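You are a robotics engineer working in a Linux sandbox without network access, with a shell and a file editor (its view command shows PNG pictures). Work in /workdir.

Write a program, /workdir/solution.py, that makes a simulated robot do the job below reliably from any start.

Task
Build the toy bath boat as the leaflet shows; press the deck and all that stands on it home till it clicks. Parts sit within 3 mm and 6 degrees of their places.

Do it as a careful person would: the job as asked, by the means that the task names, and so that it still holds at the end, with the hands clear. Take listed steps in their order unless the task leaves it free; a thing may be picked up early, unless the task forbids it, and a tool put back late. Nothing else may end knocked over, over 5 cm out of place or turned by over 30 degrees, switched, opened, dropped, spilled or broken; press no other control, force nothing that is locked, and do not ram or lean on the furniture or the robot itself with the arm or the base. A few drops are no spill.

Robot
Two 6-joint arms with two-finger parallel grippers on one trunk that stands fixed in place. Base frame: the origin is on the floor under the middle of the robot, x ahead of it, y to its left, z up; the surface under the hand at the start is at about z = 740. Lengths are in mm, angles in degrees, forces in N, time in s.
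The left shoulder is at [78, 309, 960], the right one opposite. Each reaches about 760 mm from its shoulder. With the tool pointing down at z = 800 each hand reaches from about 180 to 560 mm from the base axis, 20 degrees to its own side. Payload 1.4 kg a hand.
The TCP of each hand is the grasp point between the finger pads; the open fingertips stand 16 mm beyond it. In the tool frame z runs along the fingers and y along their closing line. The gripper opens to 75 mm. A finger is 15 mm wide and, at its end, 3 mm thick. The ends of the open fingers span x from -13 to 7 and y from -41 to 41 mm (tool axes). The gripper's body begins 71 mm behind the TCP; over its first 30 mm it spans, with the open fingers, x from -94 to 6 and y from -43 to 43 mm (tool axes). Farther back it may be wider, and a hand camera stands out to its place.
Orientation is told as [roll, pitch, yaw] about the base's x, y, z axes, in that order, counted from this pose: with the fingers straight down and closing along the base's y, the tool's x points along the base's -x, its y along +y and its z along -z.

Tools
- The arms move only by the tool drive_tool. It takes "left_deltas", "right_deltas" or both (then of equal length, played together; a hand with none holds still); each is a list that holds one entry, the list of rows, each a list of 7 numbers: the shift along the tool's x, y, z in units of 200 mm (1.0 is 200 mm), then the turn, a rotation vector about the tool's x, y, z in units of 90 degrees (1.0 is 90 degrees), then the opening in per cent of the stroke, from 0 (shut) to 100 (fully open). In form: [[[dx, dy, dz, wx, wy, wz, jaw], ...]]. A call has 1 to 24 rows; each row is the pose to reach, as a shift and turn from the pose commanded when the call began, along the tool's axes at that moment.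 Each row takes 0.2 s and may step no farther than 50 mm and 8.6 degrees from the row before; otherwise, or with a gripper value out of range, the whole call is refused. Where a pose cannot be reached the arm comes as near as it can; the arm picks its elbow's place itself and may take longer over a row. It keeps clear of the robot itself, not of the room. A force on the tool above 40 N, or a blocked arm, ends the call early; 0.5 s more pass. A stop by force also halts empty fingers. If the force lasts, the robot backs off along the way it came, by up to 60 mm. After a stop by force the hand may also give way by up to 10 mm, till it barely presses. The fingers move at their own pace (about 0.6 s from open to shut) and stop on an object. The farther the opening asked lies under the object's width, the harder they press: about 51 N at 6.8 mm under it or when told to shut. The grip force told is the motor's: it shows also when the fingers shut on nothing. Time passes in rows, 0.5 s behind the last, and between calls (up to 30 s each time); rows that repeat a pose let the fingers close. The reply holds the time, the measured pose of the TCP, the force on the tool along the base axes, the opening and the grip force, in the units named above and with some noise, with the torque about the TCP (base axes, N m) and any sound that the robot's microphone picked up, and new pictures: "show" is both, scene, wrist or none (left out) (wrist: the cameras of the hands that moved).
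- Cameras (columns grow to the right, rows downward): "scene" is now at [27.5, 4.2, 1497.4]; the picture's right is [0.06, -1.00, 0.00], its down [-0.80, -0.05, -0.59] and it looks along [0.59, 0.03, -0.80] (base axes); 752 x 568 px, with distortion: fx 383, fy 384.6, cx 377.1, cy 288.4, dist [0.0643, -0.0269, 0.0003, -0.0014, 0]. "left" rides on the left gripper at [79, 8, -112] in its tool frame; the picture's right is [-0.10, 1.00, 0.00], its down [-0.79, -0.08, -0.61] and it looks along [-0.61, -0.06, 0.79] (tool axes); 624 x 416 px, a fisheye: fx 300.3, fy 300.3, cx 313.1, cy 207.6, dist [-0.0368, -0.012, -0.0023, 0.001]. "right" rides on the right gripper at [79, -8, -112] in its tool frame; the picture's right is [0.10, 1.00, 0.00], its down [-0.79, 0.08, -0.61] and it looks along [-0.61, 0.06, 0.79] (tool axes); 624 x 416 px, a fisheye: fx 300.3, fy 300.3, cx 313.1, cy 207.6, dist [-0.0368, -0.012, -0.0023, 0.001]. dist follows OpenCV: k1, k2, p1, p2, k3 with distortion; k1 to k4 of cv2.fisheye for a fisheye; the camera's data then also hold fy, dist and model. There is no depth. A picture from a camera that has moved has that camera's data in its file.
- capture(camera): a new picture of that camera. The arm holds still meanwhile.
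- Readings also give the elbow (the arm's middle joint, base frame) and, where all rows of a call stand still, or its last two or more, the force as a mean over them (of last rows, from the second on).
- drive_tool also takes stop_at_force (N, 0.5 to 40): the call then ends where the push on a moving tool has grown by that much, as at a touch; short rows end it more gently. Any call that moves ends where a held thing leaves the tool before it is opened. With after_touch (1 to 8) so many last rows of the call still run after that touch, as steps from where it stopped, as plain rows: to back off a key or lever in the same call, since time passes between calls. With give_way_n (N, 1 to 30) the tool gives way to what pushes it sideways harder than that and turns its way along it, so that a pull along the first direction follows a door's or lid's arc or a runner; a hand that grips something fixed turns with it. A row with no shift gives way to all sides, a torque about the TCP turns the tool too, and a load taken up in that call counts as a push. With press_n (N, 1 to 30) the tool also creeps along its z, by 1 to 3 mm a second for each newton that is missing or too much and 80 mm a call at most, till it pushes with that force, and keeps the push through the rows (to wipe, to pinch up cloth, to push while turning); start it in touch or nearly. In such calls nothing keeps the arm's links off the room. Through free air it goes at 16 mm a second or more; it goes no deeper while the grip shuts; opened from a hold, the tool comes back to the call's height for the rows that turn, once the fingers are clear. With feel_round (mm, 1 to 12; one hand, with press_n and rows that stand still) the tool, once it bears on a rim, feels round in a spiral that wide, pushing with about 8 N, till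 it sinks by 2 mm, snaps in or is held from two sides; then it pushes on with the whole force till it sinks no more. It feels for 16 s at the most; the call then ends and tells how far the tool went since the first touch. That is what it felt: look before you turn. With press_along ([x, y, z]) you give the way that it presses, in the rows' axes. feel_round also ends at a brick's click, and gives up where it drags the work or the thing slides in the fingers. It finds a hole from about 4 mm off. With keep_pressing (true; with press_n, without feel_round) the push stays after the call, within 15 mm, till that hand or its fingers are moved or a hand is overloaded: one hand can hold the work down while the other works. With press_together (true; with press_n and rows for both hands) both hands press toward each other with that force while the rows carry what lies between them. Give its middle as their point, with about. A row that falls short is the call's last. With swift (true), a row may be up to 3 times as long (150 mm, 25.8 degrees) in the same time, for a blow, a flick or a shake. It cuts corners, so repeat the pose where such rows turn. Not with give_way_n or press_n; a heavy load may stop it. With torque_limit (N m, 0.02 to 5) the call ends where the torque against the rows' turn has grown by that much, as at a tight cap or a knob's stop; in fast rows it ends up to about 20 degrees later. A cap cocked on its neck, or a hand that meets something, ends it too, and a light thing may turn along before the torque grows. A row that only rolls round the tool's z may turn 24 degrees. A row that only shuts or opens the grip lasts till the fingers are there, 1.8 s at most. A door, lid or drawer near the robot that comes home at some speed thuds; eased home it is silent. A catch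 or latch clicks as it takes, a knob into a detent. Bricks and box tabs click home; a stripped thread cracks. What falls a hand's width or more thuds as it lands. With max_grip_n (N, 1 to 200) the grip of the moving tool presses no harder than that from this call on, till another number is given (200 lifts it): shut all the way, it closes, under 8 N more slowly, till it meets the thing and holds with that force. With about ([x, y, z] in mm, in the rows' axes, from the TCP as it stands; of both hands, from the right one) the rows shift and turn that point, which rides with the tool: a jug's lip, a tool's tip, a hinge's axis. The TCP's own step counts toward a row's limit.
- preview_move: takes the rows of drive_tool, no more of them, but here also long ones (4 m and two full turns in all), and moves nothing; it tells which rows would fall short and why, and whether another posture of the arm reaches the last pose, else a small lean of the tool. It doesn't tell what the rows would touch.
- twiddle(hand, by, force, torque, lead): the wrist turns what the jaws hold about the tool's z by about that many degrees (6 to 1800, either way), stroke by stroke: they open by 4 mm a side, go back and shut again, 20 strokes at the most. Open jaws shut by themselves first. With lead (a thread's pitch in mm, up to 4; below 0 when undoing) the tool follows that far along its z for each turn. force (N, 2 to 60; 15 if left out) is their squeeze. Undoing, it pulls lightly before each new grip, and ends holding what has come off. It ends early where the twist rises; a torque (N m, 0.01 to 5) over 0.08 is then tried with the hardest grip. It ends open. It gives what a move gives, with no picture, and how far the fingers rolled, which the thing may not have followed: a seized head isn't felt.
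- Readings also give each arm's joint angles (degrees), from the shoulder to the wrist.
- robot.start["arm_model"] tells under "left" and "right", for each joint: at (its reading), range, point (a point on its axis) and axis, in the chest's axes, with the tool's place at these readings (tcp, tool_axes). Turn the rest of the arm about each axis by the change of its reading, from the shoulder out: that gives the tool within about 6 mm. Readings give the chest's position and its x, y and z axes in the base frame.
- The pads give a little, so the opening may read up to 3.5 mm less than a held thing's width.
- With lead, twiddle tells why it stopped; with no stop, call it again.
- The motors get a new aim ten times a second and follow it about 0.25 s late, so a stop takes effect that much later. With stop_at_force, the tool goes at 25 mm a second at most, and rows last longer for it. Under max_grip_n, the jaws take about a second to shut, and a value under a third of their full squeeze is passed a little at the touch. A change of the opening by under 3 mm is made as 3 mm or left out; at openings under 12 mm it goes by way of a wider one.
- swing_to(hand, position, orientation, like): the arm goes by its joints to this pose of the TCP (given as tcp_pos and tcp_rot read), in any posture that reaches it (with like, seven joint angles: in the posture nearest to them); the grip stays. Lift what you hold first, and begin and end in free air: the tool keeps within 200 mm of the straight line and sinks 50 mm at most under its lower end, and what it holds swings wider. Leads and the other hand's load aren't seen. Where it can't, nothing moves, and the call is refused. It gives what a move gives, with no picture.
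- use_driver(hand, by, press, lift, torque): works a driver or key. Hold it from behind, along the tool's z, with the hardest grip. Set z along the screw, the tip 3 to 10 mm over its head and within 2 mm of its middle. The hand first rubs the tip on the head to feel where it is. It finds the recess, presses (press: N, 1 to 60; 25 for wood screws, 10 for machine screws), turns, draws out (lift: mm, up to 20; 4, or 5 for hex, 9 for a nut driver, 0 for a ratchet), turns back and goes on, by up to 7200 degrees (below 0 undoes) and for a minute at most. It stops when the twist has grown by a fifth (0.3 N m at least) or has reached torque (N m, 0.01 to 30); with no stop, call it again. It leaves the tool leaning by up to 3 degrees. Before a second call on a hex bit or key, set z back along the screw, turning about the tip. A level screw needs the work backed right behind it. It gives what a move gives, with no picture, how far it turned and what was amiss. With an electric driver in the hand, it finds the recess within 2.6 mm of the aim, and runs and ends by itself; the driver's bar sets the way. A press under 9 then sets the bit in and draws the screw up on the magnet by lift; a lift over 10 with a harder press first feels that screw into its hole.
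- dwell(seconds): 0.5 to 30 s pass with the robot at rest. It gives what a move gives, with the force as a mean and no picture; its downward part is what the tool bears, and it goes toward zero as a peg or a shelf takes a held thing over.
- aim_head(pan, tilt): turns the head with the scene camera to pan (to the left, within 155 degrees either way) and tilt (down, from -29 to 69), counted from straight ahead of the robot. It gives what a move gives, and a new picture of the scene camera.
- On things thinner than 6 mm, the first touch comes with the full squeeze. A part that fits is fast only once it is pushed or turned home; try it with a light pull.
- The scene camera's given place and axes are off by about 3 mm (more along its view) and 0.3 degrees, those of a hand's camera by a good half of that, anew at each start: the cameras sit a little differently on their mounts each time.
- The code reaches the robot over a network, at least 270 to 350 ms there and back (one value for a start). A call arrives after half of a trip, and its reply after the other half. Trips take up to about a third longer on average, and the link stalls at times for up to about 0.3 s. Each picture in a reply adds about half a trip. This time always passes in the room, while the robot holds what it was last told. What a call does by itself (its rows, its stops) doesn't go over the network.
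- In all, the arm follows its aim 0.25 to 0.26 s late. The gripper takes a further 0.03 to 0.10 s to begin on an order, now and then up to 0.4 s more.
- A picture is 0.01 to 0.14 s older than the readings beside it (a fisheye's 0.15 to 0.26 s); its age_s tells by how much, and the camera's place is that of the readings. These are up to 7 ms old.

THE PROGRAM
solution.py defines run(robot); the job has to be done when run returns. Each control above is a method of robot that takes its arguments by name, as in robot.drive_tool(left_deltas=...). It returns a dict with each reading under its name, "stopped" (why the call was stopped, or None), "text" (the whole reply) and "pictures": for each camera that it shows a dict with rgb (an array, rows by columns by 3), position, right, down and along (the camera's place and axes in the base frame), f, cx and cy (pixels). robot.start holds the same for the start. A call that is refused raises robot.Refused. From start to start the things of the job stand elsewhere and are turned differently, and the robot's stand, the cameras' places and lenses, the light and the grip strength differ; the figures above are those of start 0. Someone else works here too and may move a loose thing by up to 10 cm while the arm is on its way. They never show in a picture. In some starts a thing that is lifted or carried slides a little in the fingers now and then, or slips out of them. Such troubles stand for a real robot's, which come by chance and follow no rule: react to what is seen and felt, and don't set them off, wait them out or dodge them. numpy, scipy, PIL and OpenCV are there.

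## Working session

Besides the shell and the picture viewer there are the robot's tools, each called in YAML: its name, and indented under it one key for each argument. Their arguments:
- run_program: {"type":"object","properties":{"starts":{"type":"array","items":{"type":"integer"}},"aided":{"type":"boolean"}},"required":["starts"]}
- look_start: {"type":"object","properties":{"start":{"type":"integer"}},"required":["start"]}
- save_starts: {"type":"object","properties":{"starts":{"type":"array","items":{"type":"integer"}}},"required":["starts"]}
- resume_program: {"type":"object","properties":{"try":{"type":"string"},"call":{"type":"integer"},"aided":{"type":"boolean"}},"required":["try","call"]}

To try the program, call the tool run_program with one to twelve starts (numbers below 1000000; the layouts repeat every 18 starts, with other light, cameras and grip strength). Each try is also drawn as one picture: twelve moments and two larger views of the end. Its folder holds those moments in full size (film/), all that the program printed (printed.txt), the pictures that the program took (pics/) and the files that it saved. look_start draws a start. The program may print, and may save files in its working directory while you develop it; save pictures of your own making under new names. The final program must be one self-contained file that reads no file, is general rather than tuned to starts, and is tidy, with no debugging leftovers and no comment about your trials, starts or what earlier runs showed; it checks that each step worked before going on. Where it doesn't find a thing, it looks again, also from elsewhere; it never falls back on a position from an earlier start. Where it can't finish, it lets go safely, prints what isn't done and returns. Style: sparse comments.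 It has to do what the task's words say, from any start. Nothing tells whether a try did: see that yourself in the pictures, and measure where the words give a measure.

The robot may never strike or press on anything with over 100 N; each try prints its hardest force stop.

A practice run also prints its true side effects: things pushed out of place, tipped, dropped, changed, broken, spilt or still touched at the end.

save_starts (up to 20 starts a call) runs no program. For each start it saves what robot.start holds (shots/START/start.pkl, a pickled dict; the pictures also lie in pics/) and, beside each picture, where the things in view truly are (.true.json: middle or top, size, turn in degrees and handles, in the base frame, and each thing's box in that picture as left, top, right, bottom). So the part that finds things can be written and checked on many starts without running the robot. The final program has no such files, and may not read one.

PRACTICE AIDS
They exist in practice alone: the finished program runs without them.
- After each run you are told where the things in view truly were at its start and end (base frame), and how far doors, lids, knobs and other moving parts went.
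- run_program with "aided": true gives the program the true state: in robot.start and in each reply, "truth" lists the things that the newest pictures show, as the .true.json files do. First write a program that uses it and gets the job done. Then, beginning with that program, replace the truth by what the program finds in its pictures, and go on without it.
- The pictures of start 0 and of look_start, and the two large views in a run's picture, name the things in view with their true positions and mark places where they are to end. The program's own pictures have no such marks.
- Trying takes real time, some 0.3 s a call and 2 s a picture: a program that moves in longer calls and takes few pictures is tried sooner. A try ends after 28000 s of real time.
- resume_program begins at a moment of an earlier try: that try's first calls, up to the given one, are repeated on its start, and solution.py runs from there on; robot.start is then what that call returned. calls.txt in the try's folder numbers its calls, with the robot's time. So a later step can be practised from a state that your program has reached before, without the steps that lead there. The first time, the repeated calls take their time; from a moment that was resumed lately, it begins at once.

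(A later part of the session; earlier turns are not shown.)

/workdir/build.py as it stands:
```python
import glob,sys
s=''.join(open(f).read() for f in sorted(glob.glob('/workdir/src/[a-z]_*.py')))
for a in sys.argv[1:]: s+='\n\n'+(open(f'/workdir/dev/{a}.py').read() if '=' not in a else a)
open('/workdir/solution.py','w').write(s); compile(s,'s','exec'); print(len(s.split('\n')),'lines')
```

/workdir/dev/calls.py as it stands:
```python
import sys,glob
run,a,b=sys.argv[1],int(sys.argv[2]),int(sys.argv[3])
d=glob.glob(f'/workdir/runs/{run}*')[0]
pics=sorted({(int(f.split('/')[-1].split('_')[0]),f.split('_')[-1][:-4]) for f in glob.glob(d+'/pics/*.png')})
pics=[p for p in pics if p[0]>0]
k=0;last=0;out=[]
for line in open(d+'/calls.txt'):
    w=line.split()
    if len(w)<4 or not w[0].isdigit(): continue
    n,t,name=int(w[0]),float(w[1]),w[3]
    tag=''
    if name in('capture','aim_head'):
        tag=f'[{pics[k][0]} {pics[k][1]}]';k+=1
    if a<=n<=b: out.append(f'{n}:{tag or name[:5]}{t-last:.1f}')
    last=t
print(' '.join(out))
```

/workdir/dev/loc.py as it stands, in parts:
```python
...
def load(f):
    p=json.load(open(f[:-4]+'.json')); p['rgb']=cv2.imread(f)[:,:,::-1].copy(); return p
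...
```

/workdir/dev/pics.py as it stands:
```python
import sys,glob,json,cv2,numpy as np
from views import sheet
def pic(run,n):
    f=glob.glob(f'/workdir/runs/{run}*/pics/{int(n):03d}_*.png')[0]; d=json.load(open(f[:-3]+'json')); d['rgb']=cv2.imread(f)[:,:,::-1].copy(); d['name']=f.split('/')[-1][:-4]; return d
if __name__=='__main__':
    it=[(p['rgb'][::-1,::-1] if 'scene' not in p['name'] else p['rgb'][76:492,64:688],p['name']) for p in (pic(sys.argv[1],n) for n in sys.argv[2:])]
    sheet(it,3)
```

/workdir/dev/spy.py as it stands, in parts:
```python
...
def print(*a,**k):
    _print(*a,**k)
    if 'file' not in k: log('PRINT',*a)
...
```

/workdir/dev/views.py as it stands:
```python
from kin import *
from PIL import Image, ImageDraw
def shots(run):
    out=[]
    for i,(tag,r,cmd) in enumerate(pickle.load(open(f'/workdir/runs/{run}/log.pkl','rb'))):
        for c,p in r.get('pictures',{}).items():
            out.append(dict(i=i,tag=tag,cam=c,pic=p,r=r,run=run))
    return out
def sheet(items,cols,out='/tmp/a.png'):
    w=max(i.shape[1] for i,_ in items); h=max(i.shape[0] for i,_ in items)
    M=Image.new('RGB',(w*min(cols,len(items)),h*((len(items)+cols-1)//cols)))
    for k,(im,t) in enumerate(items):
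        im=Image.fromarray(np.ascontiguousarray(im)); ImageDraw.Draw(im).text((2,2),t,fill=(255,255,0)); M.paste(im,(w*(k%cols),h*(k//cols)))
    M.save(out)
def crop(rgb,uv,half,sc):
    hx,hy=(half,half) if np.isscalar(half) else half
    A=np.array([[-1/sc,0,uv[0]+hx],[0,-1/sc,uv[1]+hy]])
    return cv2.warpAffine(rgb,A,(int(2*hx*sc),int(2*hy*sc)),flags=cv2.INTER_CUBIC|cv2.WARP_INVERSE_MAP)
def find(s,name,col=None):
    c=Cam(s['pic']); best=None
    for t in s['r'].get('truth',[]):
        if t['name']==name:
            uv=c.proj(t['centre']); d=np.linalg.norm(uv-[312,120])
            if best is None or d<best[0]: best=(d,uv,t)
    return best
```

run_program:
  starts: [214,222]
  aided: true

```text
start 214: the program ran to its end; ended at 932 s after 598 calls; force stops 1, the hardest at 40 N; side effects: none; picture: runs/032_start214/film.png
truly, at the start (base frame, mm): red boat hull middle [325.0, -160.0, 760.0], turned -173.0 degrees; steel ballast block middle [575.0, 248.0, 749.0], turned 6.0 degrees; green paddle axle middle [404.0, 377.0, 765.0], turned 19.0 degrees; orange life ring middle [290.0, 177.0, 744.0], turned -161.0 degrees; orange life ring middle [405.0, 257.0, 744.0], turned 144.0 degrees; beige boat deck middle [483.0, 34.0, 757.0], turned -157.0 degrees; black bollard middle [303.0, 282.0, 748.0], turned 63.0 degrees; black bollard middle [346.0, 186.0, 748.0], turned 95.0 degrees; white cabin middle [303.0, 42.0, 758.0], turned -108.0 degrees; blue wheelhouse middle [631.0, -240.0, 753.0], turned -80.0 degrees; red roof middle [608.0, -103.0, 749.0], turned -98.0 degrees; green beacon middle [500.0, -91.0, 749.0], turned 76.0 degrees; white mast middle [550.0, -190.0, 795.0], turned -90.0 degrees; blue pennant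 middle [440.0, -296.0, 744.0], turned 56.0 degrees; yellow smokestack middle [211.0, -264.0, 749.0], turned -40.0 degrees; yellow smokestack middle [297.0, -69.0, 749.0], turned -136.0 degrees
truly, at the end (base frame, mm): red boat hull middle [329.0, -16.0, 760.0], turned 178.0 degrees; green paddle axle middle [343.0, -17.0, 769.0], turned 179.0 degrees; orange life ring middle [290.0, 177.0, 744.0], turned -161.0 degrees; orange life ring middle [405.0, 257.0, 744.0], turned 144.0 degrees; beige boat deck middle [329.0, -16.0, 790.0], turned 178.0 degrees; black bollard middle [288.0, 1.0, 794.0], turned 68.0 degrees; black bollard middle [287.0, -31.0, 794.0], turned 168.0 degrees; white cabin middle [307.0, -403.0, 758.0], turned 165.0 degrees; blue wheelhouse middle [631.0, -240.0, 753.0], turned -80.0 degrees; red roof middle [608.0, -103.0, 749.0], turned -98.0 degrees; green beacon middle [500.0, -91.0, 749.0], turned 76.0 degrees; white mast middle [550.0, -190.0, 795.0], turned -90.0 degrees; blue pennant middle [440.0, -296.0, 744.0], turned 56.0 degrees; yellow smokestack middle [211.0, -264.0, 749.0], turned -40.0 degrees; yellow smokestack middle [466.0, -405.0, 749.0], turned -30.0 degrees
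Setback: the hull is not where it was
Not fitted: lower ring, upper ring, cabin, aft stack, fore stack, wheelhouse, roof, beacon, mast, pennant

start 222: the program ran to its end; ended at 775 s after 504 calls; force stops 2, the hardest at 45 N; side effects: none; picture: runs/032_start222/film.png
truly, at the start (base frame, mm): red boat hull middle [314.0, -145.0, 760.0], turned 87.0 degrees; steel ballast block middle [563.0, 158.0, 749.0], turned -163.0 degrees; green paddle axle middle [609.0, 321.0, 765.0], turned 77.0 degrees; orange life ring middle [458.0, 78.0, 744.0], turned -24.0 degrees; orange life ring middle [657.0, -8.0, 744.0], turned -71.0 degrees; beige boat deck middle [564.0, -57.0, 757.0], turned -104.0 degrees; black bollard middle [323.0, 321.0, 748.0], turned 122.0 degrees; black bollard middle [430.0, -29.0, 748.0], turned 21.0 degrees; white cabin middle [301.0, -375.0, 758.0], turned -93.0 degrees; blue wheelhouse middle [658.0, -133.0, 753.0], turned 73.0 degrees; red roof middle [381.0, -41.0, 749.0], turned 4.0 degrees; green beacon middle [275.0, -292.0, 749.0], turned 157.0 degrees; white mast middle [621.0, -234.0, 795.0], turned -81.0 degrees; blue pennant middle [499.0, -334.0, 744.0], turned 160.0 degrees; yellow smokestack middle [393.0, -271.0, 749.0], turned 45.0 degrees; yellow smokestack middle [628.0, -400.0, 749.0], turned 21.0 degrees
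truly, at the end (base frame, mm): red boat hull middle [328.0, -9.0, 760.0], turned 179.0 degrees; green paddle axle middle [342.0, -10.0, 769.0], turned -1.0 degrees; orange life ring middle [458.0, 78.0, 744.0], turned -24.0 degrees; orange life ring middle [657.0, -8.0, 744.0], turned -71.0 degrees; beige boat deck middle [328.0, -9.0, 790.0], turned 179.0 degrees; black bollard middle [287.0, 7.0, 794.0], turned 114.0 degrees; black bollard middle [286.0, -25.0, 794.0], turned -152.0 degrees; white cabin middle [301.0, -375.0, 758.0], turned -93.0 degrees; blue wheelhouse middle [658.0, -133.0, 753.0], turned 73.0 degrees; red roof middle [349.0, 157.0, 749.0], turned 0.0 degrees; green beacon middle [275.0, -292.0, 749.0], turned 157.0 degrees; white mast middle [621.0, -234.0, 795.0], turned -81.0 degrees; blue pennant middle [499.0, -334.0, 744.0], turned 160.0 degrees; yellow smokestack middle [393.0, -271.0, 749.0], turned 45.0 degrees; yellow smokestack middle [628.0, -400.0, 749.0], turned 21.0 degrees
Setback: the roof is not where it seemed
Not fitted: lower ring, upper ring, cabin, aft stack, fore stack, wheelhouse, roof, beacon, mast, pennant
```

```bash
cd /workdir; python build.py; cp solution.py dev/sol_033.py; grep -c "spy\|Spy" solution.py; python -m pyflakes solution.py 2>&1 | head
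```

```text
2106 lines
0
python3.13: No module named pyflakes
```

run_program:
  starts: [224,225,226,227,228,229,230,231,232,233,234,235]

```text
start 224: the program ran to its end; ended at 1768 s after 1061 calls; force stops 0; side effects: none; picture: runs/033_start224/film.png
truly, at the start (base frame, mm): red boat hull middle [500.0, 33.0, 760.0], turned -84.0 degrees; steel ballast block middle [410.0, 165.0, 749.0], turned 172.0 degrees; green paddle axle middle [658.0, 335.0, 765.0], turned 50.0 degrees; orange life ring middle [435.0, 266.0, 744.0], turned -90.0 degrees; orange life ring middle [360.0, 347.0, 744.0], turned -139.0 degrees; beige boat deck middle [597.0, 132.0, 757.0], turned -91.0 degrees; black bollard middle [560.0, 398.0, 748.0], turned -120.0 degrees; black bollard middle [477.0, 324.0, 748.0], turned -108.0 degrees; white cabin middle [376.0, 13.0, 758.0], turned 159.0 degrees; blue wheelhouse middle [444.0, -163.0, 753.0], turned 89.0 degrees; red roof middle [419.0, -93.0, 749.0], turned -16.0 degrees; green beacon middle [660.0, 55.0, 749.0], turned -35.0 degrees; white mast middle [657.0, -84.0, 795.0], turned -123.0 degrees; blue pennant middle [288.0, -213.0, 744.0], turned 6.0 degrees; yellow smokestack middle [471.0, -263.0, 749.0], turned 126.0 degrees; yellow smokestack middle [493.0, -349.0, 749.0], turned 148.0 degrees
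truly, at the end (base frame, mm): red boat hull middle [335.0, -4.0, 760.0], turned 179.0 degrees; green paddle axle middle [350.0, -6.0, 769.0], turned 0.0 degrees; orange life ring middle [414.0, -6.0, 800.0], turned -54.0 degrees; beige boat deck middle [335.0, -4.0, 790.0], turned 179.0 degrees; black bollard middle [293.0, 13.0, 794.0], turned 129.0 degrees; black bollard middle [293.0, -19.0, 794.0], turned -26.0 degrees; white cabin middle [352.0, -4.0, 804.0], turned 179.0 degrees; blue wheelhouse middle [328.0, -4.0, 830.0], turned 179.0 degrees; red roof middle [328.0, -4.0, 850.0], turned -1.0 degrees; green beacon middle [328.0, -4.0, 860.0], turned 119.0 degrees; white mast middle [263.0, -3.0, 831.0], turned -1.0 degrees; blue pennant middle [277.0, -3.0, 877.0], turned 180.0 degrees; yellow smokestack middle [380.0, -5.0, 834.0], turned 140.0 degrees; yellow smokestack middle [356.0, -4.0, 834.0], turned -175.0 degrees
The boat is built.

start 225: the program ran to its end; ended at 1765 s after 1104 calls; force stops 0; side effects: none; picture: runs/033_start225/film.png
truly, at the start (base frame, mm): red boat hull middle [622.0, 48.0, 760.0], turned 83.0 degrees; steel ballast block middle [542.0, 261.0, 749.0], turned -41.0 degrees; green paddle axle middle [438.0, 240.0, 765.0], turned -123.0 degrees; orange life ring middle [483.0, 378.0, 744.0], turned -89.0 degrees; orange life ring middle [242.0, 147.0, 744.0], turned 144.0 degrees; beige boat deck middle [508.0, 30.0, 757.0], turned -81.0 degrees; black bollard middle [351.0, 145.0, 748.0], turned -78.0 degrees; black bollard middle [255.0, 292.0, 748.0], turned -147.0 degrees; white cabin middle [257.0, -1.0, 758.0], turned 157.0 degrees; blue wheelhouse middle [378.0, 42.0, 753.0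], turned 47.0 degrees; red roof middle [237.0, -107.0, 749.0], turned -107.0 degrees; green beacon middle [731.0, -286.0, 749.0], turned 74.0 degrees; white mast middle [506.0, -168.0, 795.0], turned -73.0 degrees; blue pennant middle [418.0, -303.0, 744.0], turned 58.0 degrees; yellow smokestack middle [348.0, -65.0, 749.0], turned 160.0 degrees; yellow smokestack middle [406.0, -11.0, 749.0], turned 11.0 degrees
truly, at the end (base frame, mm): red boat hull middle [328.0, -1.0, 760.0], turned 179.0 degrees; green paddle axle middle [343.0, -1.0, 769.0], turned 180.0 degrees; orange life ring middle [408.0, -1.0, 800.0], turned 30.0 degrees; beige boat deck middle [328.0, -1.0, 790.0], turned 179.0 degrees; black bollard middle [287.0, -16.0, 794.0], turned 36.0 degrees; black bollard middle [287.0, 16.0, 794.0], turned -94.0 degrees; white cabin middle [346.0, -1.0, 804.0], turned 179.0 degrees; blue wheelhouse middle [322.0, 0.0, 830.0], turned 179.0 degrees; red roof middle [322.0, 0.0, 850.0], turned 180.0 degrees; green beacon middle [322.0, 0.0, 860.0], turned -129.0 degrees; white mast middle [257.0, 0.0, 831.0], turned 2.0 degrees; blue pennant middle [271.0, 0.0, 877.0], turned 180.0 degrees; yellow smokestack middle [374.0, -1.0, 834.0], turned -79.0 degrees; yellow smokestack middle [350.0, -1.0, 834.0], turned 175.0 degrees
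The boat is built.

start 226: the program ran to its end; ended at 1819 s after 1111 calls; force stops 0; side effects: none; picture: runs/033_start226/film.png
truly, at the start (base frame, mm): red boat hull middle [299.0, -169.0, 760.0], turned 133.0 degrees; steel ballast block middle [289.0, 103.0, 749.0], turned 87.0 degrees; green paddle axle middle [627.0, 194.0, 765.0], turned 102.0 degrees; orange life ring middle [448.0, 169.0, 744.0], turned 176.0 degrees; orange life ring middle [481.0, 75.0, 744.0], turned 150.0 degrees; beige boat deck middle [560.0, -74.0, 757.0], turned -31.0 degrees; black bollard middle [564.0, 65.0, 748.0], turned 135.0 degrees; black bollard middle [328.0, 174.0, 748.0], turned -80.0 degrees; white cabin middle [264.0, -480.0, 758.0], turned 162.0 degrees; blue wheelhouse middle [514.0, -219.0, 753.0], turned -176.0 degrees; red roof middle [334.0, -405.0, 749.0], turned 124.0 degrees; green beacon middle [368.0, -293.0, 749.0], turned -82.0 degrees; white mast middle [417.0, -367.0, 795.0], turned -58.0 degrees; blue pennant middle [555.0, -298.0, 744.0], turned -7.0 degrees; yellow smokestack middle [494.0, -280.0, 749.0], turned -94.0 degrees; yellow smokestack middle [443.0, -239.0, 749.0], turned 54.0 degrees
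truly, at the end (base frame, mm): red boat hull middle [327.0, 2.0, 760.0], turned -179.0 degrees; green paddle axle middle [342.0, 1.0, 769.0], turned 1.0 degrees; orange life ring middle [406.0, 3.0, 800.0], turned -25.0 degrees; orange life ring middle [406.0, 3.0, 791.0], turned 125.0 degrees; beige boat deck middle [327.0, 2.0, 790.0], turned -179.0 degrees; black bollard middle [286.0, 17.0, 794.0], turned -81.0 degrees; black bollard middle [286.0, -15.0, 794.0], turned -9.0 degrees; white cabin middle [345.0, 2.0, 804.0], turned -179.0 degrees; blue wheelhouse middle [321.0, 1.0, 830.0], turned -179.0 degrees; red roof middle [321.0, 1.0, 850.0], turned -179.0 degrees; green beacon middle [321.0, 2.0, 860.0], turned -72.0 degrees; white mast middle [256.0, 0.0, 831.0], turned 5.0 degrees; blue pennant middle [270.0, 0.0, 877.0], turned -179.0 degrees; yellow smokestack middle [349.0, 2.0, 834.0], turned -173.0 degrees; yellow smokestack middle [373.0, 2.0, 834.0], turned -162.0 degrees; peg board middle [435.0, -401.0, 750.0], turned -57.0 degrees
The boat is built.

start 227: the program ran to its end; ended at 1793 s after 1074 calls; force stops 0; side effects: none; picture: runs/033_start227/film.png
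truly, at the start (base frame, mm): red boat hull middle [463.0, 33.0, 760.0], turned -93.0 degrees; steel ballast block middle [360.0, 85.0, 749.0], turned 120.0 degrees; green paddle axle middle [673.0, 21.0, 765.0], turned -130.0 degrees; orange life ring middle [334.0, 306.0, 744.0], turned 9.0 degrees; orange life ring middle [557.0, 299.0, 744.0], turned 119.0 degrees; beige boat deck middle [554.0, 82.0, 757.0], turned -86.0 degrees; black bollard middle [411.0, 237.0, 748.0], turned -168.0 degrees; black bollard middle [310.0, 93.0, 748.0], turned 116.0 degrees; white cabin middle [309.0, -63.0, 758.0], turned -46.0 degrees; blue wheelhouse middle [465.0, 216.0, 753.0], turned 149.0 degrees; red roof middle [410.0, -138.0, 749.0], turned 161.0 degrees; green beacon middle [367.0, -316.0, 749.0], turned -77.0 degrees; white mast middle [604.0, -132.0, 795.0], turned -70.0 degrees; blue pennant middle [509.0, -227.0, 744.0], turned 30.0 degrees; yellow smokestack middle [335.0, -266.0, 749.0], turned 109.0 degrees; yellow smokestack middle [466.0, -148.0, 749.0], turned 112.0 degrees
truly, at the end (base frame, mm): red boat hull middle [333.0, -3.0, 760.0], turned 179.0 degrees; green paddle axle middle [348.0, -4.0, 769.0], turned 179.0 degrees; orange life ring middle [413.0, -5.0, 800.0], turned -78.0 degrees; beige boat deck middle [333.0, -3.0, 790.0], turned 179.0 degrees; black bollard middle [292.0, 13.0, 794.0], turned -67.0 degrees; black bollard middle [292.0, -19.0, 794.0], turned -125.0 degrees; white cabin middle [351.0, -3.0, 804.0], turned 179.0 degrees; blue wheelhouse middle [327.0, -3.0, 830.0], turned 179.0 degrees; red roof middle [327.0, -3.0, 850.0], turned 179.0 degrees; green beacon middle [327.0, -3.0, 860.0], turned -12.0 degrees; white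 mast middle [262.0, -2.0, 831.0], turned -104.0 degrees; blue pennant middle [276.0, -2.0, 877.0], turned 180.0 degrees; yellow smokestack middle [355.0, -3.0, 834.0], turned -177.0 degrees; yellow smokestack middle [379.0, -4.0, 834.0], turned -164.0 degrees
Setback: the ring is not where it was
The boat is built.

start 228: the program ran to its end; ended at 2148 s after 1330 calls; force stops 0; side effects: none; picture: runs/033_start228/film.png
truly, at the start (base frame, mm): red boat hull middle [406.0, 270.0, 760.0], turned 40.0 degrees; steel ballast block middle [478.0, 575.0, 749.0], turned -33.0 degrees; green paddle axle middle [632.0, 677.0, 765.0], turned 149.0 degrees; orange life ring middle [613.0, 423.0, 744.0], turned 101.0 degrees; orange life ring middle [623.0, 486.0, 744.0], turned 107.0 degrees; beige boat deck middle [603.0, 274.0, 757.0], turned 85.0 degrees; black bollard middle [415.0, 463.0, 748.0], turned 17.0 degrees; black bollard middle [487.0, 409.0, 748.0], turned 124.0 degrees; white cabin middle [708.0, 213.0, 758.0], turned -95.0 degrees; blue wheelhouse middle [535.0, -159.0, 753.0], turned 33.0 degrees; red roof middle [505.0, 19.0, 749.0], turned -14.0 degrees; green beacon middle [524.0, 85.0, 749.0], turned 100.0 degrees; white mast middle [678.0, 56.0, 795.0], turned -99.0 degrees; blue pennant middle [476.0, -157.0, 744.0], turned 117.0 degrees; yellow smokestack middle [564.0, 121.0, 749.0], turned -4.0 degrees; yellow smokestack middle [328.0, 106.0, 749.0], turned -144.0 degrees
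truly, at the end (base frame, mm): red boat hull middle [327.0, 5.0, 760.0], turned 180.0 degrees; green paddle axle middle [341.0, 5.0, 769.0], turned 0.0 degrees; orange life ring middle [406.0, 5.0, 800.0], turned -100.0 degrees; beige boat deck middle [327.0, 5.0, 790.0], turned 180.0 degrees; black bollard middle [285.0, 21.0, 794.0], turned 86.0 degrees; black bollard middle [285.0, -11.0, 794.0], turned -159.0 degrees; white cabin middle [344.0, 5.0, 804.0], turned 179.0 degrees; blue wheelhouse middle [320.0, 5.0, 830.0], turned 179.0 degrees; red roof middle [320.0, 5.0, 850.0], turned -1.0 degrees; green beacon middle [320.0, 5.0, 860.0], turned 24.0 degrees; white mast middle [255.0, 6.0, 831.0], turned -48.0 degrees; blue pennant middle [269.0, 6.0, 877.0], turned -180.0 degrees; yellow smokestack middle [348.0, 5.0, 834.0], turned 174.0 degrees; yellow smokestack middle [372.0, 5.0, 834.0], turned -160.0 degrees
The boat is built.

start 229: the program ran to its end; ended at 1803 s after 1121 calls; force stops 0; side effects: none; picture: runs/033_start229/film.png
truly, at the start (base frame, mm): red boat hull middle [425.0, -68.0, 760.0], turned -90.0 degrees; steel ballast block middle [416.0, 95.0, 749.0], turned 146.0 degrees; green paddle axle middle [505.0, 184.0, 765.0], turned -85.0 degrees; orange life ring middle [392.0, 255.0, 744.0], turned 131.0 degrees; orange life ring middle [293.0, -77.0, 744.0], turned 90.0 degrees; beige boat deck middle [500.0, -53.0, 757.0], turned -90.0 degrees; black bollard middle [341.0, 402.0, 748.0], turned -159.0 degrees; black bollard middle [318.0, 58.0, 748.0], turned 10.0 degrees; white cabin middle [278.0, -171.0, 758.0], turned -98.0 degrees; blue wheelhouse middle [383.0, -210.0, 753.0], turned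 12.0 degrees; red roof middle [590.0, -452.0, 749.0], turned -86.0 degrees; green beacon middle [215.0, -129.0, 749.0], turned 130.0 degrees; white mast middle [498.0, -296.0, 795.0], turned -77.0 degrees; blue pennant middle [616.0, -80.0, 744.0], turned -51.0 degrees; yellow smokestack middle [586.0, 67.0, 749.0], turned -49.0 degrees; yellow smokestack middle [399.0, -317.0, 749.0], turned -147.0 degrees
truly, at the end (base frame, mm): red boat hull middle [326.0, 3.0, 760.0], turned 179.0 degrees; green paddle axle middle [340.0, 1.0, 769.0], turned 179.0 degrees; orange life ring middle [405.0, 0.0, 800.0], turned -49.0 degrees; beige boat deck middle [326.0, 3.0, 790.0], turned 179.0 degrees; black bollard middle [285.0, 20.0, 794.0], turned -120.0 degrees; black bollard middle [284.0, -12.0, 794.0], turned 107.0 degrees; white cabin middle [344.0, 2.0, 804.0], turned 179.0 degrees; blue wheelhouse middle [320.0, 3.0, 830.0], turned 179.0 degrees; red roof middle [320.0, 3.0, 850.0], turned -1.0 degrees; green beacon middle [320.0, 3.0, 860.0], turned 78.0 degrees; white mast middle [255.0, 5.0, 831.0], turned -166.0 degrees; blue pennant middle [268.0, 4.0, 877.0], turned 179.0 degrees; yellow smokestack middle [372.0, 2.0, 834.0], turned 178.0 degrees; yellow smokestack middle [348.0, 2.0, 834.0], turned -55.0 degrees; peg board middle [504.0, -335.0, 750.0], turned -76.0 degrees
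The boat is built.

start 230: the program ran to its end; ended at 1868 s after 1149 calls; force stops 0; side effects: none; picture: runs/033_start230/film.png
truly, at the start (base frame, mm): red boat hull middle [360.0, 239.0, 760.0], turned -157.0 degrees; steel ballast block middle [630.0, 216.0, 749.0], turned 119.0 degrees; green paddle axle middle [601.0, 491.0, 765.0], turned 132.0 degrees; orange life ring middle [482.0, 450.0, 744.0], turned 22.0 degrees; orange life ring middle [404.0, 394.0, 744.0], turned 32.0 degrees; beige boat deck middle [529.0, 194.0, 757.0], turned 97.0 degrees; black bollard middle [632.0, 357.0, 748.0], turned 163.0 degrees; black bollard middle [586.0, 414.0, 748.0], turned -137.0 degrees; white cabin middle [356.0, -97.0, 758.0], turned 123.0 degrees; blue wheelhouse middle [501.0, -253.0, 753.0], turned -155.0 degrees; red roof middle [447.0, -165.0, 749.0], turned -62.0 degrees; green beacon middle [401.0, 22.0, 749.0], turned 136.0 degrees; white mast middle [528.0, -51.0, 795.0], turned -91.0 degrees; blue pennant middle [625.0, 31.0, 744.0], turned 134.0 degrees; yellow smokestack middle [657.0, -182.0, 749.0], turned -93.0 degrees; yellow smokestack middle [303.0, -175.0, 749.0], turned -173.0 degrees
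truly, at the end (base frame, mm): red boat hull middle [330.0, -3.0, 760.0], turned 179.0 degrees; green paddle axle middle [345.0, -4.0, 769.0], turned -1.0 degrees; orange life ring middle [409.0, -3.0, 800.0], turned 139.0 degrees; beige boat deck middle [330.0, -3.0, 790.0], turned 179.0 degrees; black bollard middle [288.0, -18.0, 794.0], turned -54.0 degrees; black bollard middle [289.0, 14.0, 794.0], turned -38.0 degrees; white cabin middle [347.0, -3.0, 804.0], turned 179.0 degrees; blue wheelhouse middle [323.0, -3.0, 830.0], turned 179.0 degrees; red roof middle [323.0, -3.0, 850.0], turned -1.0 degrees; green beacon middle [323.0, -3.0, 860.0], turned -96.0 degrees; white mast middle [258.0, -2.0, 831.0], turned -12.0 degrees; blue pennant middle [272.0, -2.0, 877.0], turned 179.0 degrees; yellow smokestack middle [351.0, -3.0, 834.0], turned 157.0 degrees; yellow smokestack middle [375.0, -3.0, 834.0], turned -74.0 degrees
The boat is built.

start 231: the program ran to its end; ended at 2364 s after 1364 calls; force stops 0; side effects: none; picture: runs/033_start231/film.png
truly, at the start (base frame, mm): red boat hull middle [469.0, 124.0, 760.0], turned 93.0 degrees; steel ballast block middle [716.0, 209.0, 749.0], turned 105.0 degrees; green paddle axle middle [680.0, 477.0, 765.0], turned 81.0 degrees; orange life ring middle [571.0, 238.0, 744.0], turned 25.0 degrees; orange life ring middle [284.0, 322.0, 744.0], turned -19.0 degrees; beige boat deck middle [612.0, 17.0, 757.0], turned 98.0 degrees; black bollard middle [547.0, 368.0, 748.0], turned 135.0 degrees; black bollard middle [542.0, 287.0, 748.0], turned -159.0 degrees; white cabin middle [526.0, -333.0, 758.0], turned -129.0 degrees; blue wheelhouse middle [697.0, -19.0, 753.0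], turned 40.0 degrees; red roof middle [767.0, -115.0, 749.0], turned 68.0 degrees; green beacon middle [404.0, -25.0, 749.0], turned 35.0 degrees; white mast middle [593.0, -160.0, 795.0], turned -93.0 degrees; blue pennant middle [332.0, -236.0, 744.0], turned -65.0 degrees; yellow smokestack middle [671.0, -256.0, 749.0], turned -78.0 degrees; yellow smokestack middle [347.0, 31.0, 749.0], turned -167.0 degrees
truly, at the end (base frame, mm): red boat hull middle [328.0, 7.0, 760.0], turned -177.0 degrees; green paddle axle middle [343.0, 6.0, 769.0], turned 3.0 degrees; orange life ring middle [408.0, 11.0, 800.0], turned -27.0 degrees; beige boat deck middle [328.0, 7.0, 790.0], turned -177.0 degrees; black bollard middle [286.0, 21.0, 794.0], turned 29.0 degrees; black bollard middle [288.0, -11.0, 794.0], turned 106.0 degrees; white cabin middle [346.0, 8.0, 804.0], turned -177.0 degrees; blue wheelhouse middle [322.0, 7.0, 830.0], turned -177.0 degrees; red roof middle [322.0, 7.0, 850.0], turned -177.0 degrees; green beacon middle [322.0, 7.0, 860.0], turned 75.0 degrees; white mast middle [257.0, 3.0, 831.0], turned -67.0 degrees; blue pennant middle [271.0, 4.0, 877.0], turned -176.0 degrees; yellow smokestack middle [350.0, 8.0, 834.0], turned 158.0 degrees; yellow smokestack middle [374.0, 9.0, 834.0], turned 130.0 degrees
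The boat is built.

start 232: the program ran to its end; ended at 1803 s after 1164 calls; force stops 0; side effects: none; picture: runs/033_start232/film.png
truly, at the start (base frame, mm): red boat hull middle [325.0, -160.0, 760.0], turned -173.0 degrees; steel ballast block middle [575.0, 248.0, 749.0], turned 6.0 degrees; green paddle axle middle [404.0, 377.0, 765.0], turned 19.0 degrees; orange life ring middle [290.0, 177.0, 744.0], turned -161.0 degrees; orange life ring middle [405.0, 257.0, 744.0], turned 144.0 degrees; beige boat deck middle [483.0, 34.0, 757.0], turned -157.0 degrees; black bollard middle [303.0, 282.0, 748.0], turned 63.0 degrees; black bollard middle [346.0, 186.0, 748.0], turned 95.0 degrees; white cabin middle [303.0, 42.0, 758.0], turned -108.0 degrees; blue wheelhouse middle [631.0, -240.0, 753.0], turned -80.0 degrees; red roof middle [608.0, -103.0, 749.0], turned -98.0 degrees; green beacon middle [500.0, -91.0, 749.0], turned 76.0 degrees; white mast middle [550.0, -190.0, 795.0], turned -90.0 degrees; blue pennant middle [440.0, -296.0, 744.0], turned 56.0 degrees; yellow smokestack middle [211.0, -264.0, 749.0], turned -40.0 degrees; yellow smokestack middle [297.0, -69.0, 749.0], turned -136.0 degrees
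truly, at the end (base frame, mm): red boat hull middle [325.0, -11.0, 760.0], turned 176.0 degrees; green paddle axle middle [340.0, -11.0, 769.0], turned 175.0 degrees; orange life ring middle [405.0, -17.0, 791.0], turned -94.0 degrees; orange life ring middle [405.0, -17.0, 800.0], turned -69.0 degrees; beige boat deck middle [325.0, -11.0, 790.0], turned 176.0 degrees; black bollard middle [285.0, 9.0, 794.0], turned 56.0 degrees; black bollard middle [283.0, -23.0, 794.0], turned 176.0 degrees; white cabin middle [343.0, -12.0, 804.0], turned 175.0 degrees; blue wheelhouse middle [319.0, -10.0, 830.0], turned 175.0 degrees; red roof middle [319.0, -10.0, 850.0], turned 175.0 degrees; green beacon middle [319.0, -10.0, 860.0], turned -46.0 degrees; white mast middle [254.0, -5.0, 831.0], turned 0.0 degrees; blue pennant middle [268.0, -6.0, 877.0], turned 176.0 degrees; yellow smokestack middle [347.0, -12.0, 834.0], turned -157.0 degrees; yellow smokestack middle [371.0, -14.0, 834.0], turned -167.0 degrees
The boat is built.

start 233: the program ran to its end; ended at 1743 s after 848 calls; force stops 0; side effects: boat cabin on the floor; picture: runs/033_start233/film.png
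truly, at the start (base frame, mm): red boat hull middle [392.0, 263.0, 760.0], turned 36.0 degrees; steel ballast block middle [234.0, 662.0, 749.0], turned 60.0 degrees; green paddle axle middle [269.0, 506.0, 765.0], turned 161.0 degrees; orange life ring middle [641.0, 387.0, 744.0], turned 15.0 degrees; orange life ring middle [351.0, 612.0, 744.0], turned 144.0 degrees; beige boat deck middle [542.0, 290.0, 757.0], turned -93.0 degrees; black bollard middle [632.0, 432.0, 748.0], turned -166.0 degrees; black bollard middle [496.0, 544.0, 748.0], turned 27.0 degrees; white cabin middle [270.0, -125.0, 758.0], turned 164.0 degrees; blue wheelhouse middle [436.0, 15.0, 753.0], turned 66.0 degrees; red roof middle [371.0, 132.0, 749.0], turned -52.0 degrees; green beacon middle [681.0, -76.0, 749.0], turned -95.0 degrees; white mast middle [623.0, 90.0, 795.0], turned -112.0 degrees; blue pennant middle [607.0, 272.0, 744.0], turned 91.0 degrees; yellow smokestack middle [489.0, -107.0, 749.0], turned -85.0 degrees; yellow smokestack middle [252.0, 8.0, 749.0], turned -178.0 degrees
truly, at the end (base frame, mm): red boat hull middle [332.0, -2.0, 760.0], turned 179.0 degrees; green paddle axle middle [347.0, -2.0, 769.0], turned 0.0 degrees; orange life ring middle [411.0, -2.0, 791.0], turned -180.0 degrees; orange life ring middle [411.0, -2.0, 800.0], turned -135.0 degrees; beige boat deck middle [332.0, -2.0, 790.0], turned 179.0 degrees; black bollard middle [291.0, -17.0, 794.0], turned -49.0 degrees; black bollard middle [291.0, 15.0, 794.0], turned -105.0 degrees; blue wheelhouse middle [390.0, -119.0, 756.0], turned 150.0 degrees; red roof middle [371.0, 132.0, 749.0], turned -52.0 degrees; green beacon middle [681.0, -76.0, 749.0], turned -95.0 degrees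; white mast middle [623.0, 90.0, 795.0], turned -112.0 degrees; blue pennant middle [607.0, 272.0, 744.0], turned 91.0 degrees; yellow smokestack middle [489.0, -107.0, 749.0], turned -85.0 degrees; yellow smokestack middle [393.0, -232.0, 749.0], turned 30.0 degrees
Setback: the cabin is not where it seemed
Setback: the cabin is not where it seemed
Setback: the cabin is not where it seemed
Setback: the cabin is not where it seemed
Setback: the cabin is not where it seemed
Setback: the cabin is not where it seemed
Not fitted: cabin, aft stack, fore stack, wheelhouse, roof, beacon, mast, pennant

start 234: the program ran to its end; ended at 1745 s after 1095 calls; force stops 0; side effects: none; picture: runs/033_start234/film.png
truly, at the start (base frame, mm): red boat hull middle [695.0, -118.0, 760.0], turned -90.0 degrees; steel ballast block middle [665.0, 218.0, 749.0], turned 8.0 degrees; green paddle axle middle [433.0, 284.0, 765.0], turned -171.0 degrees; orange life ring middle [523.0, 191.0, 744.0], turned 127.0 degrees; orange life ring middle [510.0, 319.0, 744.0], turned 38.0 degrees; beige boat deck middle [407.0, 94.0, 757.0], turned -5.0 degrees; black bollard middle [393.0, 183.0, 748.0], turned 130.0 degrees; black bollard middle [462.0, 194.0, 748.0], turned 57.0 degrees; white cabin middle [578.0, -5.0, 758.0], turned -112.0 degrees; blue wheelhouse middle [379.0, -94.0, 753.0], turned 20.0 degrees; red roof middle [459.0, -115.0, 749.0], turned -25.0 degrees; green beacon middle [479.0, -236.0, 749.0], turned -42.0 degrees; white mast middle [587.0, -119.0, 795.0], turned -118.0 degrees; blue pennant middle [725.0, -271.0, 744.0], turned -158.0 degrees; yellow smokestack middle [369.0, -301.0, 749.0], turned 113.0 degrees; yellow smokestack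 middle [569.0, -411.0, 749.0], turned 60.0 degrees
truly, at the end (base frame, mm): red boat hull middle [331.0, -4.0, 760.0], turned -178.0 degrees; green paddle axle middle [346.0, -3.0, 769.0], turned -178.0 degrees; orange life ring middle [410.0, -2.0, 800.0], turned -179.0 degrees; beige boat deck middle [331.0, -4.0, 790.0], turned -178.0 degrees; black bollard middle [290.0, -22.0, 794.0], turned -116.0 degrees; black bollard middle [289.0, 10.0, 794.0], turned 158.0 degrees; white cabin middle [348.0, -3.0, 804.0], turned -178.0 degrees; blue wheelhouse middle [324.0, -4.0, 830.0], turned -178.0 degrees; red roof middle [324.0, -4.0, 850.0], turned 3.0 degrees; green beacon middle [324.0, -4.0, 860.0], turned 49.0 degrees; white mast middle [259.0, -7.0, 831.0], turned -119.0 degrees; blue pennant middle [273.0, -6.0, 877.0], turned -177.0 degrees; yellow smokestack middle [376.0, -2.0, 834.0], turned 113.0 degrees; yellow smokestack middle [352.0, -3.0, 834.0], turned 175.0 degrees
The boat is built.

start 235: the program ran to its end; ended at 2074 s after 1245 calls; force stops 0; side effects: none; picture: runs/033_start235/film.png
truly, at the start (base frame, mm): red boat hull middle [486.0, -91.0, 760.0], turned 161.0 degrees; steel ballast block middle [687.0, 366.0, 749.0], turned 53.0 degrees; green paddle axle middle [660.0, 251.0, 765.0], turned 125.0 degrees; orange life ring middle [469.0, 201.0, 744.0], turned -143.0 degrees; orange life ring middle [629.0, -4.0, 744.0], turned 171.0 degrees; beige boat deck middle [716.0, 26.0, 757.0], turned 103.0 degrees; black bollard middle [461.0, 269.0, 748.0], turned 23.0 degrees; black bollard middle [570.0, 92.0, 748.0], turned -86.0 degrees; white cabin middle [699.0, -150.0, 758.0], turned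 160.0 degrees; blue wheelhouse middle [416.0, -308.0, 753.0], turned -113.0 degrees; red roof middle [485.0, -331.0, 749.0], turned -110.0 degrees; green beacon middle [429.0, -391.0, 749.0], turned 4.0 degrees; white mast middle [634.0, -293.0, 795.0], turned -71.0 degrees; blue pennant middle [367.0, -397.0, 744.0], turned 69.0 degrees; yellow smokestack middle [547.0, 37.0, 749.0], turned -41.0 degrees; yellow smokestack middle [552.0, -356.0, 749.0], turned 71.0 degrees
truly, at the end (base frame, mm): red boat hull middle [328.0, 3.0, 760.0], turned -180.0 degrees; green paddle axle middle [343.0, 2.0, 769.0], turned 0.0 degrees; orange life ring middle [408.0, 4.0, 800.0], turned -29.0 degrees; beige boat deck middle [328.0, 3.0, 790.0], turned -180.0 degrees; black bollard middle [286.0, 19.0, 794.0], turned 123.0 degrees; black bollard middle [287.0, -13.0, 794.0], turned -61.0 degrees; white cabin middle [346.0, 3.0, 804.0], turned -180.0 degrees; blue wheelhouse middle [322.0, 3.0, 830.0], turned -180.0 degrees; red roof middle [322.0, 3.0, 850.0], turned 180.0 degrees; green beacon middle [322.0, 3.0, 860.0], turned 117.0 degrees; white mast middle [257.0, 3.0, 831.0], turned -67.0 degrees; blue pennant middle [270.0, 3.0, 877.0], turned -179.0 degrees; yellow smokestack middle [374.0, 3.0, 834.0], turned 176.0 degrees; yellow smokestack middle [350.0, 3.0, 834.0], turned 159.0 degrees
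Setback: the left arm stopped: stopped in row 4 (left hand): the held thing left the tool; the commanded pose is now the measured one
The boat is built.
```

```bash
cd /workdir; cmp solution.py dev/sol_033.py && echo same; python dev/calls.py 033_start233 1 848 | sed 's/ [0-9]*:drive[0-9.]*/./g' | sed 's/\]0\.[0-9]/]/g' | cut -c1-4200
```

```text
same
1:[1 left] 2:[2 right] 3:[3 scene]1.9... 7:[8 scene] 8:[9 left]20.1. 10:[13 left] 11:[14 right].. 14:[18 right]. 16:[22 scene]. 18:[24 left]. 20:[27 left]. 22:[29 scene].. 25:[33 left].... 30:[40 right].. 33:[44 right]..... 39:[51 right].. 42:[55 right]............ 55:[70 right].. 58:[74 right]... 62:[79 left].. 65:[83 left]..... 71:[90 left]... 75:[95 left]........... 87:[108 left]. 89:[110 left]. 91:[113 left].. 94:[116 left].... 99:[122 left].. 102:[126 left]........... 114:[139 left]. 116:[141 left]. 118:[144 left].. 121:[147 left]...... 128:[154 left].. 131:[158 left]........... 143:[171 left]. 145:[173 left].. 148:[177 scene]. 150:[179 left]. 152:[181 left]. 154:[183 left].. 157:[187 left]..... 163:[193 left]... 167:[198 left]........... 179:[210 left]. 181:[213 left]. 183:[215 left]. 185:[217 left].. 188:[220 left]...... 195:[228 left]... 199:[232 left]... 203:[236 left]..................... 225:[259 left].. 228:[263 scene]. 230:[265 left]. 232:[267 left].. 235:[270 left]...... 242:[277 left].... 247:[283 left]... 251:[287 left]............. 265:[301 left].......................... 292:[330 left].. 295:[333 scene]. 297:[335 left]. 299:[337 left].. 302:[340 left]..... 308:[346 left]... 312:[351 left]. 314:[353 left]... 318:[357 left].......... 329:[368 left]......................... 355:[395 left].. 358:[399 scene]. 360:[401 left]. 362:[403 left].. 365:[406 left]..... 371:[412 left].. 374:[415 left].......... 385:[427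 left]. 387:[429 left]. 389:[431 left]... 393:[435 left]...... 400:[442 left].... 405:[448 left].... 410:[453 left]................. 428:[471 left].. 431:[475 scene]. 433:[477 left]. 435:[479 left].. 438:[482 left]........ 447:[491 left]... 451:[495 left].... 456:[501 left].................. 475:[520 left].. 478:[523 scene]. 480:[525 left]. 482:[527 left]... 486:[531 left]...... 493:[538 left].. 496:[541 left].......... 507:[552 left]. 509:[555 left]. 511:[557 left]... 515:[561 left]....... 523:[569 left].... 528:[574 left]..... 534:[580 left]............................ 563:[610 left].. 566:[613 scene]. 568:[615 left]. 570:[617 left]... 574:[621 left]...... 581:[628 left].... 586:[633 left].... 591:[638 left]................... 611:[659 left].. 614:[662 scene].. 617:[665 right]. 619:[667 right].. 622:[670 right]..... 628:[676 right].. 631:[679 right].......... 642:[690 right]. 644:[692 right]. 646:[695 right].. 649:[698 scene]. 651:[700 left]. 653:[702 left]. 655:[704 left]... 659:[708 right]. 661:[710 right]. 663:[712 right].. 666:[716 left]. 668:[718 left]. 670:[720 left]. 672:[722 left]. 674:[724 left]... 678:[728 right]. 680:[730 right]. 682:[733 right]. 684:[735 right]. 686:[737 right].. 689:[740 scene]. 691:[742 left]. 693:[744 left]. 695:[746 left]... 699:[750 right]. 701:[752 right]. 703:[754 right].. 706:[758 left]. 708:[760 left]. 710:[762 left]. 712:[764 left]. 714:[766 left]... 718:[770 right]. 720:[772 right]. 722:[774 right]. 724:[777 right]. 726:[779 right].. 729:[782 scene]. 731:[784 left]. 733:[786 left]. 735:[788 left]... 739:[792 right]. 741:[794 right]. 743:[796 right].. 746:[800 left]. 748:[802 left]. 750:[804 left]. 752:[806 left]. 754:[808 left]... 758:[812 right]. 760:[814 right]. 762:[816 right]. 764:[818 right]. 766:[820 right].. 769:[823 scene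]. 771:[825 left]. 773:[827 left]. 775:[829 left]... 779:[833 right]. 781:[835 right]. 783:[837 right].. 786:[840 left]. 788:[843 left]. 790:[845 left]. 792:[847 left]. 794:[849 left]... 798:[853 right]. 800:[855 right]. 802:[857 right]. 804:[859 right]. 806:[861 right].. 809:[864 scene]. 811:[866 left]. 813:[868 left]. 815:[870 left]... 819:[874 right]. 821:[876 right]. 823:[878 right].. 826:[881 left]. 828:[883 left]. 830:[885 left]. 832:[888 left]. 834:[890 left]... 838:[894 right]. 840:[896 right]. 842:[898 right]. 844:[900 right]. 846:[902 right]..
```

View /workdir/runs/033_start233/film.png

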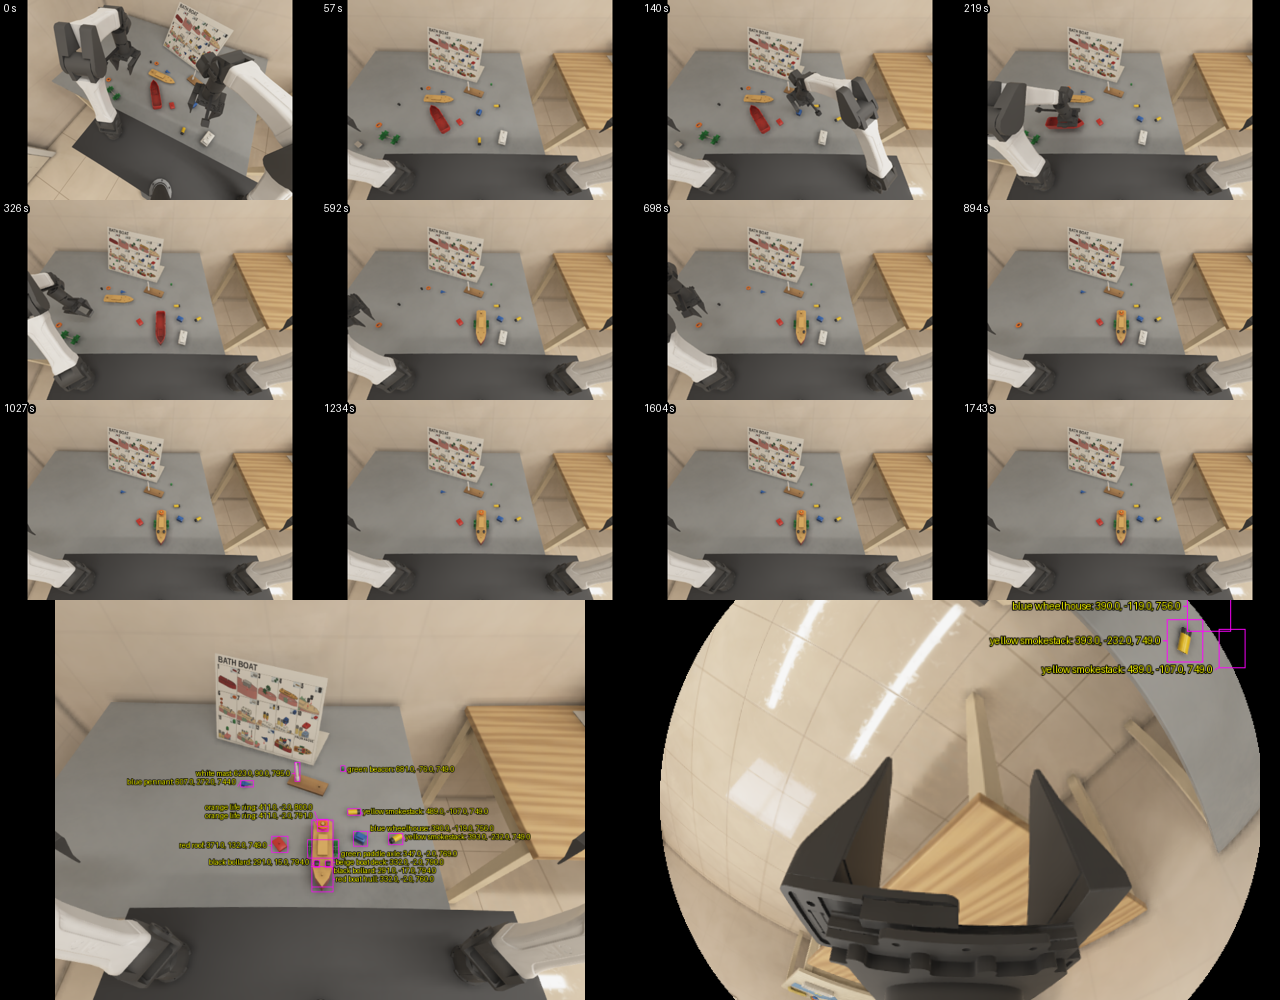

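```bash
cd /workdir/dev; python pics.py 033_start233 662 670 676 679 690 692; python - <<'E'
import json,glob
for n in (676,679,690):
    f=glob.glob(f'/workdir/runs/033_start233/pics/{n:03d}_*.json')[0]; d=json.load(open(f)); print(n,d['position'],d['along'])
E
sed -n 1,102p ../src/f_find.py
```

```text
676 [200.8, -108.2, 886.1] [0.532, -0.097, -0.8411]
679 [242.0, -342.2, 908.2] [0.5432, -0.0982, -0.8339]
690 [241.8, -343.9, 916.4] [0.5343, -0.1008, -0.8393]


# ---------------------------------------------------------------- finding parts

Sighting = collections.namedtuple("Sighting", "score T")
FOUND = 0.3
OPPONENTS = np.array([[1, -1, 0] / np.sqrt(2), [1, 1, -2] / np.sqrt(6)], np.float32).T


def hue_and_saturation(rgb):
    c = rgb @ OPPONENTS
    return np.degrees(np.arctan2(c[..., 1], c[..., 0])), np.linalg.norm(c, axis=-1) / (rgb.mean(-1) + 0.1)


def likeness(relative):
    """For each paint, on faces that look up and on those that don't, how much each pixel is like it, from -1 to 1."""
    hue, saturation = hue_and_saturation(relative)
    light, grey = relative.mean(-1), ramp(saturation, 0.3, 0.16)
    bright, dark = grey * ramp(light, 1.03, 1.2), ramp(light, 0.8, 0.52)
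    maps = {}
    for paint, colour in COLOURS.items():
        own_hue, own_saturation = hue_and_saturation(np.array(colour))
        maps[paint] = [ramp(saturation / (own_saturation + 1e-6), 0.15, 0.6) * ramp(np.abs(wrap(hue - own_hue)), 24, 12)] * 2
    maps["table"] = [grey * ramp(light, 0.4, 0.55) * ramp(light, 1.3, 1.15)] * 2
    maps["white"] = [bright, (bright + grey * ramp(light, 0.5, 0.7)) / 2]
    maps["steel"] = [0.65 * grey * ramp(light, 0.75, 0.95), grey * ramp(light, 0.95, 0.75) * ramp(light, 0.3, 0.45)]
    maps["black"], maps["glass"] = [grey * dark] * 2, [0.5 + dark / 2] * 2
    return [(2 * m - 1).astype(np.float32) for paint in PAINTS for m in maps[paint]]


def grid(centre, stride, half):
    steps = np.arange(-half, half + 1) * stride
    return (np.stack(np.meshgrid(steps, steps), -1) + centre).astype(np.float32)


def sample(image, uv):
    return cv2.remap(image.astype(np.float32), uv, None, cv2.INTER_LINEAR)


def beside(template, stride):
    """How many pixels each cell of a template lies outside its shape."""
    return cv2.distanceTransform((template < 0).astype(np.uint8), cv2.DIST_L2, 3) * stride


class Finder:
    """Finds a part in what the known ones leave unexplained of a picture: first by its colours, then by its edges."""

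    def __init__(self, view, known, kind, shape):
        self.view, self.known, self.kind, self.shape = copy.copy(view), known, kind, shape
        self.view.frame = Frame(view.frame.world())
        uv = np.stack(np.meshgrid(np.arange(0, view.size[0], 2), np.arange(0, view.size[1], 2)), -1).reshape(-1, 2) + 0.5
        X = view.on_level(uv, TABLE)
        depth, paint, _ = view.cast(known, uv)
        self.table = self._mask((X[:, 0] > 205) & (np.hypot(X[:, 0] - 60, np.abs(X[:, 1]) - 300) < 830) & (np.abs(X[:, 1]) < 760), 0)
        self.free = ~self._mask(np.isfinite(view.cast(view.blockers, uv)[0]) | ~view.shows(uv), 4)
        self.relative = view.image / self._bare_table(self.free & self.table & ~self._mask(np.isfinite(depth), 2))
        maps = likeness(self.relative)
        for k in np.unique(paint[np.isfinite(depth)]):
            explained = (np.maximum(maps[2 * k], maps[2 * k + 1]) > -0.7) | (self.relative.mean(-1) < 0.3)
            self.free &= ~(self._mask(paint == k, 2 if view.lens.fisheye else 1) & explained)
        self.maps = [m * self.free for m in maps]

    def _mask(self, cells, grow):
        mask = cv2.resize(cells.reshape(self.view.size[1] // 2, -1).astype(np.uint8), tuple(self.view.size), interpolation=cv2.INTER_NEAREST)
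        return cv2.dilate(mask, np.ones((2 * grow + 1,) * 2, np.uint8)) > 0

    def _bare_table(self, clear):
        """The picture as it would be with nothing on the table: its light, shade and tint."""
        image, clear = self.view.image[::4, ::4], clear[::4, ::4]
        bare = np.ones_like(image)
        for blur, tolerance in ((25, 0.45), (14, 0.25), (8, 0.14)):
            relative = image / bare
            weight = (clear & (np.abs(relative.mean(-1) - 1) < tolerance) & (hue_and_saturation(relative)[1] < 0.13)).astype(np.float32)
            total = cv2.GaussianBlur(image * weight[..., None], (0, 0), blur) + 0.02 * bare
            bare = total / (cv2.GaussianBlur(weight, (0, 0), blur)[..., None] + 0.02)
        return cv2.resize(bare, tuple(self.view.size))

    def _scale(self, X):
        return self.view.lens.f[0] / np.linalg.norm(X - self.view.frame.base[:3, 3]) * (1 if self.view.lens.fisheye else 1.1)

    def _render(self, T, rays):
        """Which of the maps each ray should agree with (-1 beside the shape), and the surface's normal."""
        eye = inv(T) @ self.view.frame.base
        depth, paint, normal = self.shape.cast(eye[:3, 3], rays.reshape(-1, 3) @ eye[:3, :3].T)
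        normal = normal @ T[:3, :3].T
        return np.where(np.isfinite(depth), 2 * paint + (normal[:, 2] < 0.6), -1).reshape(rays.shape[:2]), normal.reshape(rays.shape)

    def _patch(self, T, cells):
        """A grid of pixels round the shape, and its step."""
        middle = apply(T, self.shape.middle)
        radius = self.shape.radius * self._scale(middle)
        stride = max(radius / cells, 0.6)
        return grid(self.view.project(middle), stride, int((1.3 * radius + 6) / stride)), stride

    def _sharp_spots(self):
        """Where the bare table is broken by edges too sharp for shadows."""
        light = cv2.GaussianBlur(self.relative.mean(-1), (0, 0), 0.8)
        slope = np.hypot(cv2.Sobel(light, -1, 1, 0), cv2.Sobel(light, -1, 0, 1)) / 8 / cv2.GaussianBlur(light, (0, 0), 6)
        marks = (slope > 0.04) & (cv2.erode(self.free.astype(np.uint8), np.ones((7, 7), np.uint8)) > 0)
        marks = cv2.morphologyEx(marks.astype(np.uint8), cv2.MORPH_CLOSE, np.ones((9, 9) if self.view.lens.fisheye else (3, 3), np.uint8))
        return cv2.morphologyEx(marks, cv2.MORPH_OPEN, np.ones((3, 3), np.uint8)) > 0
```

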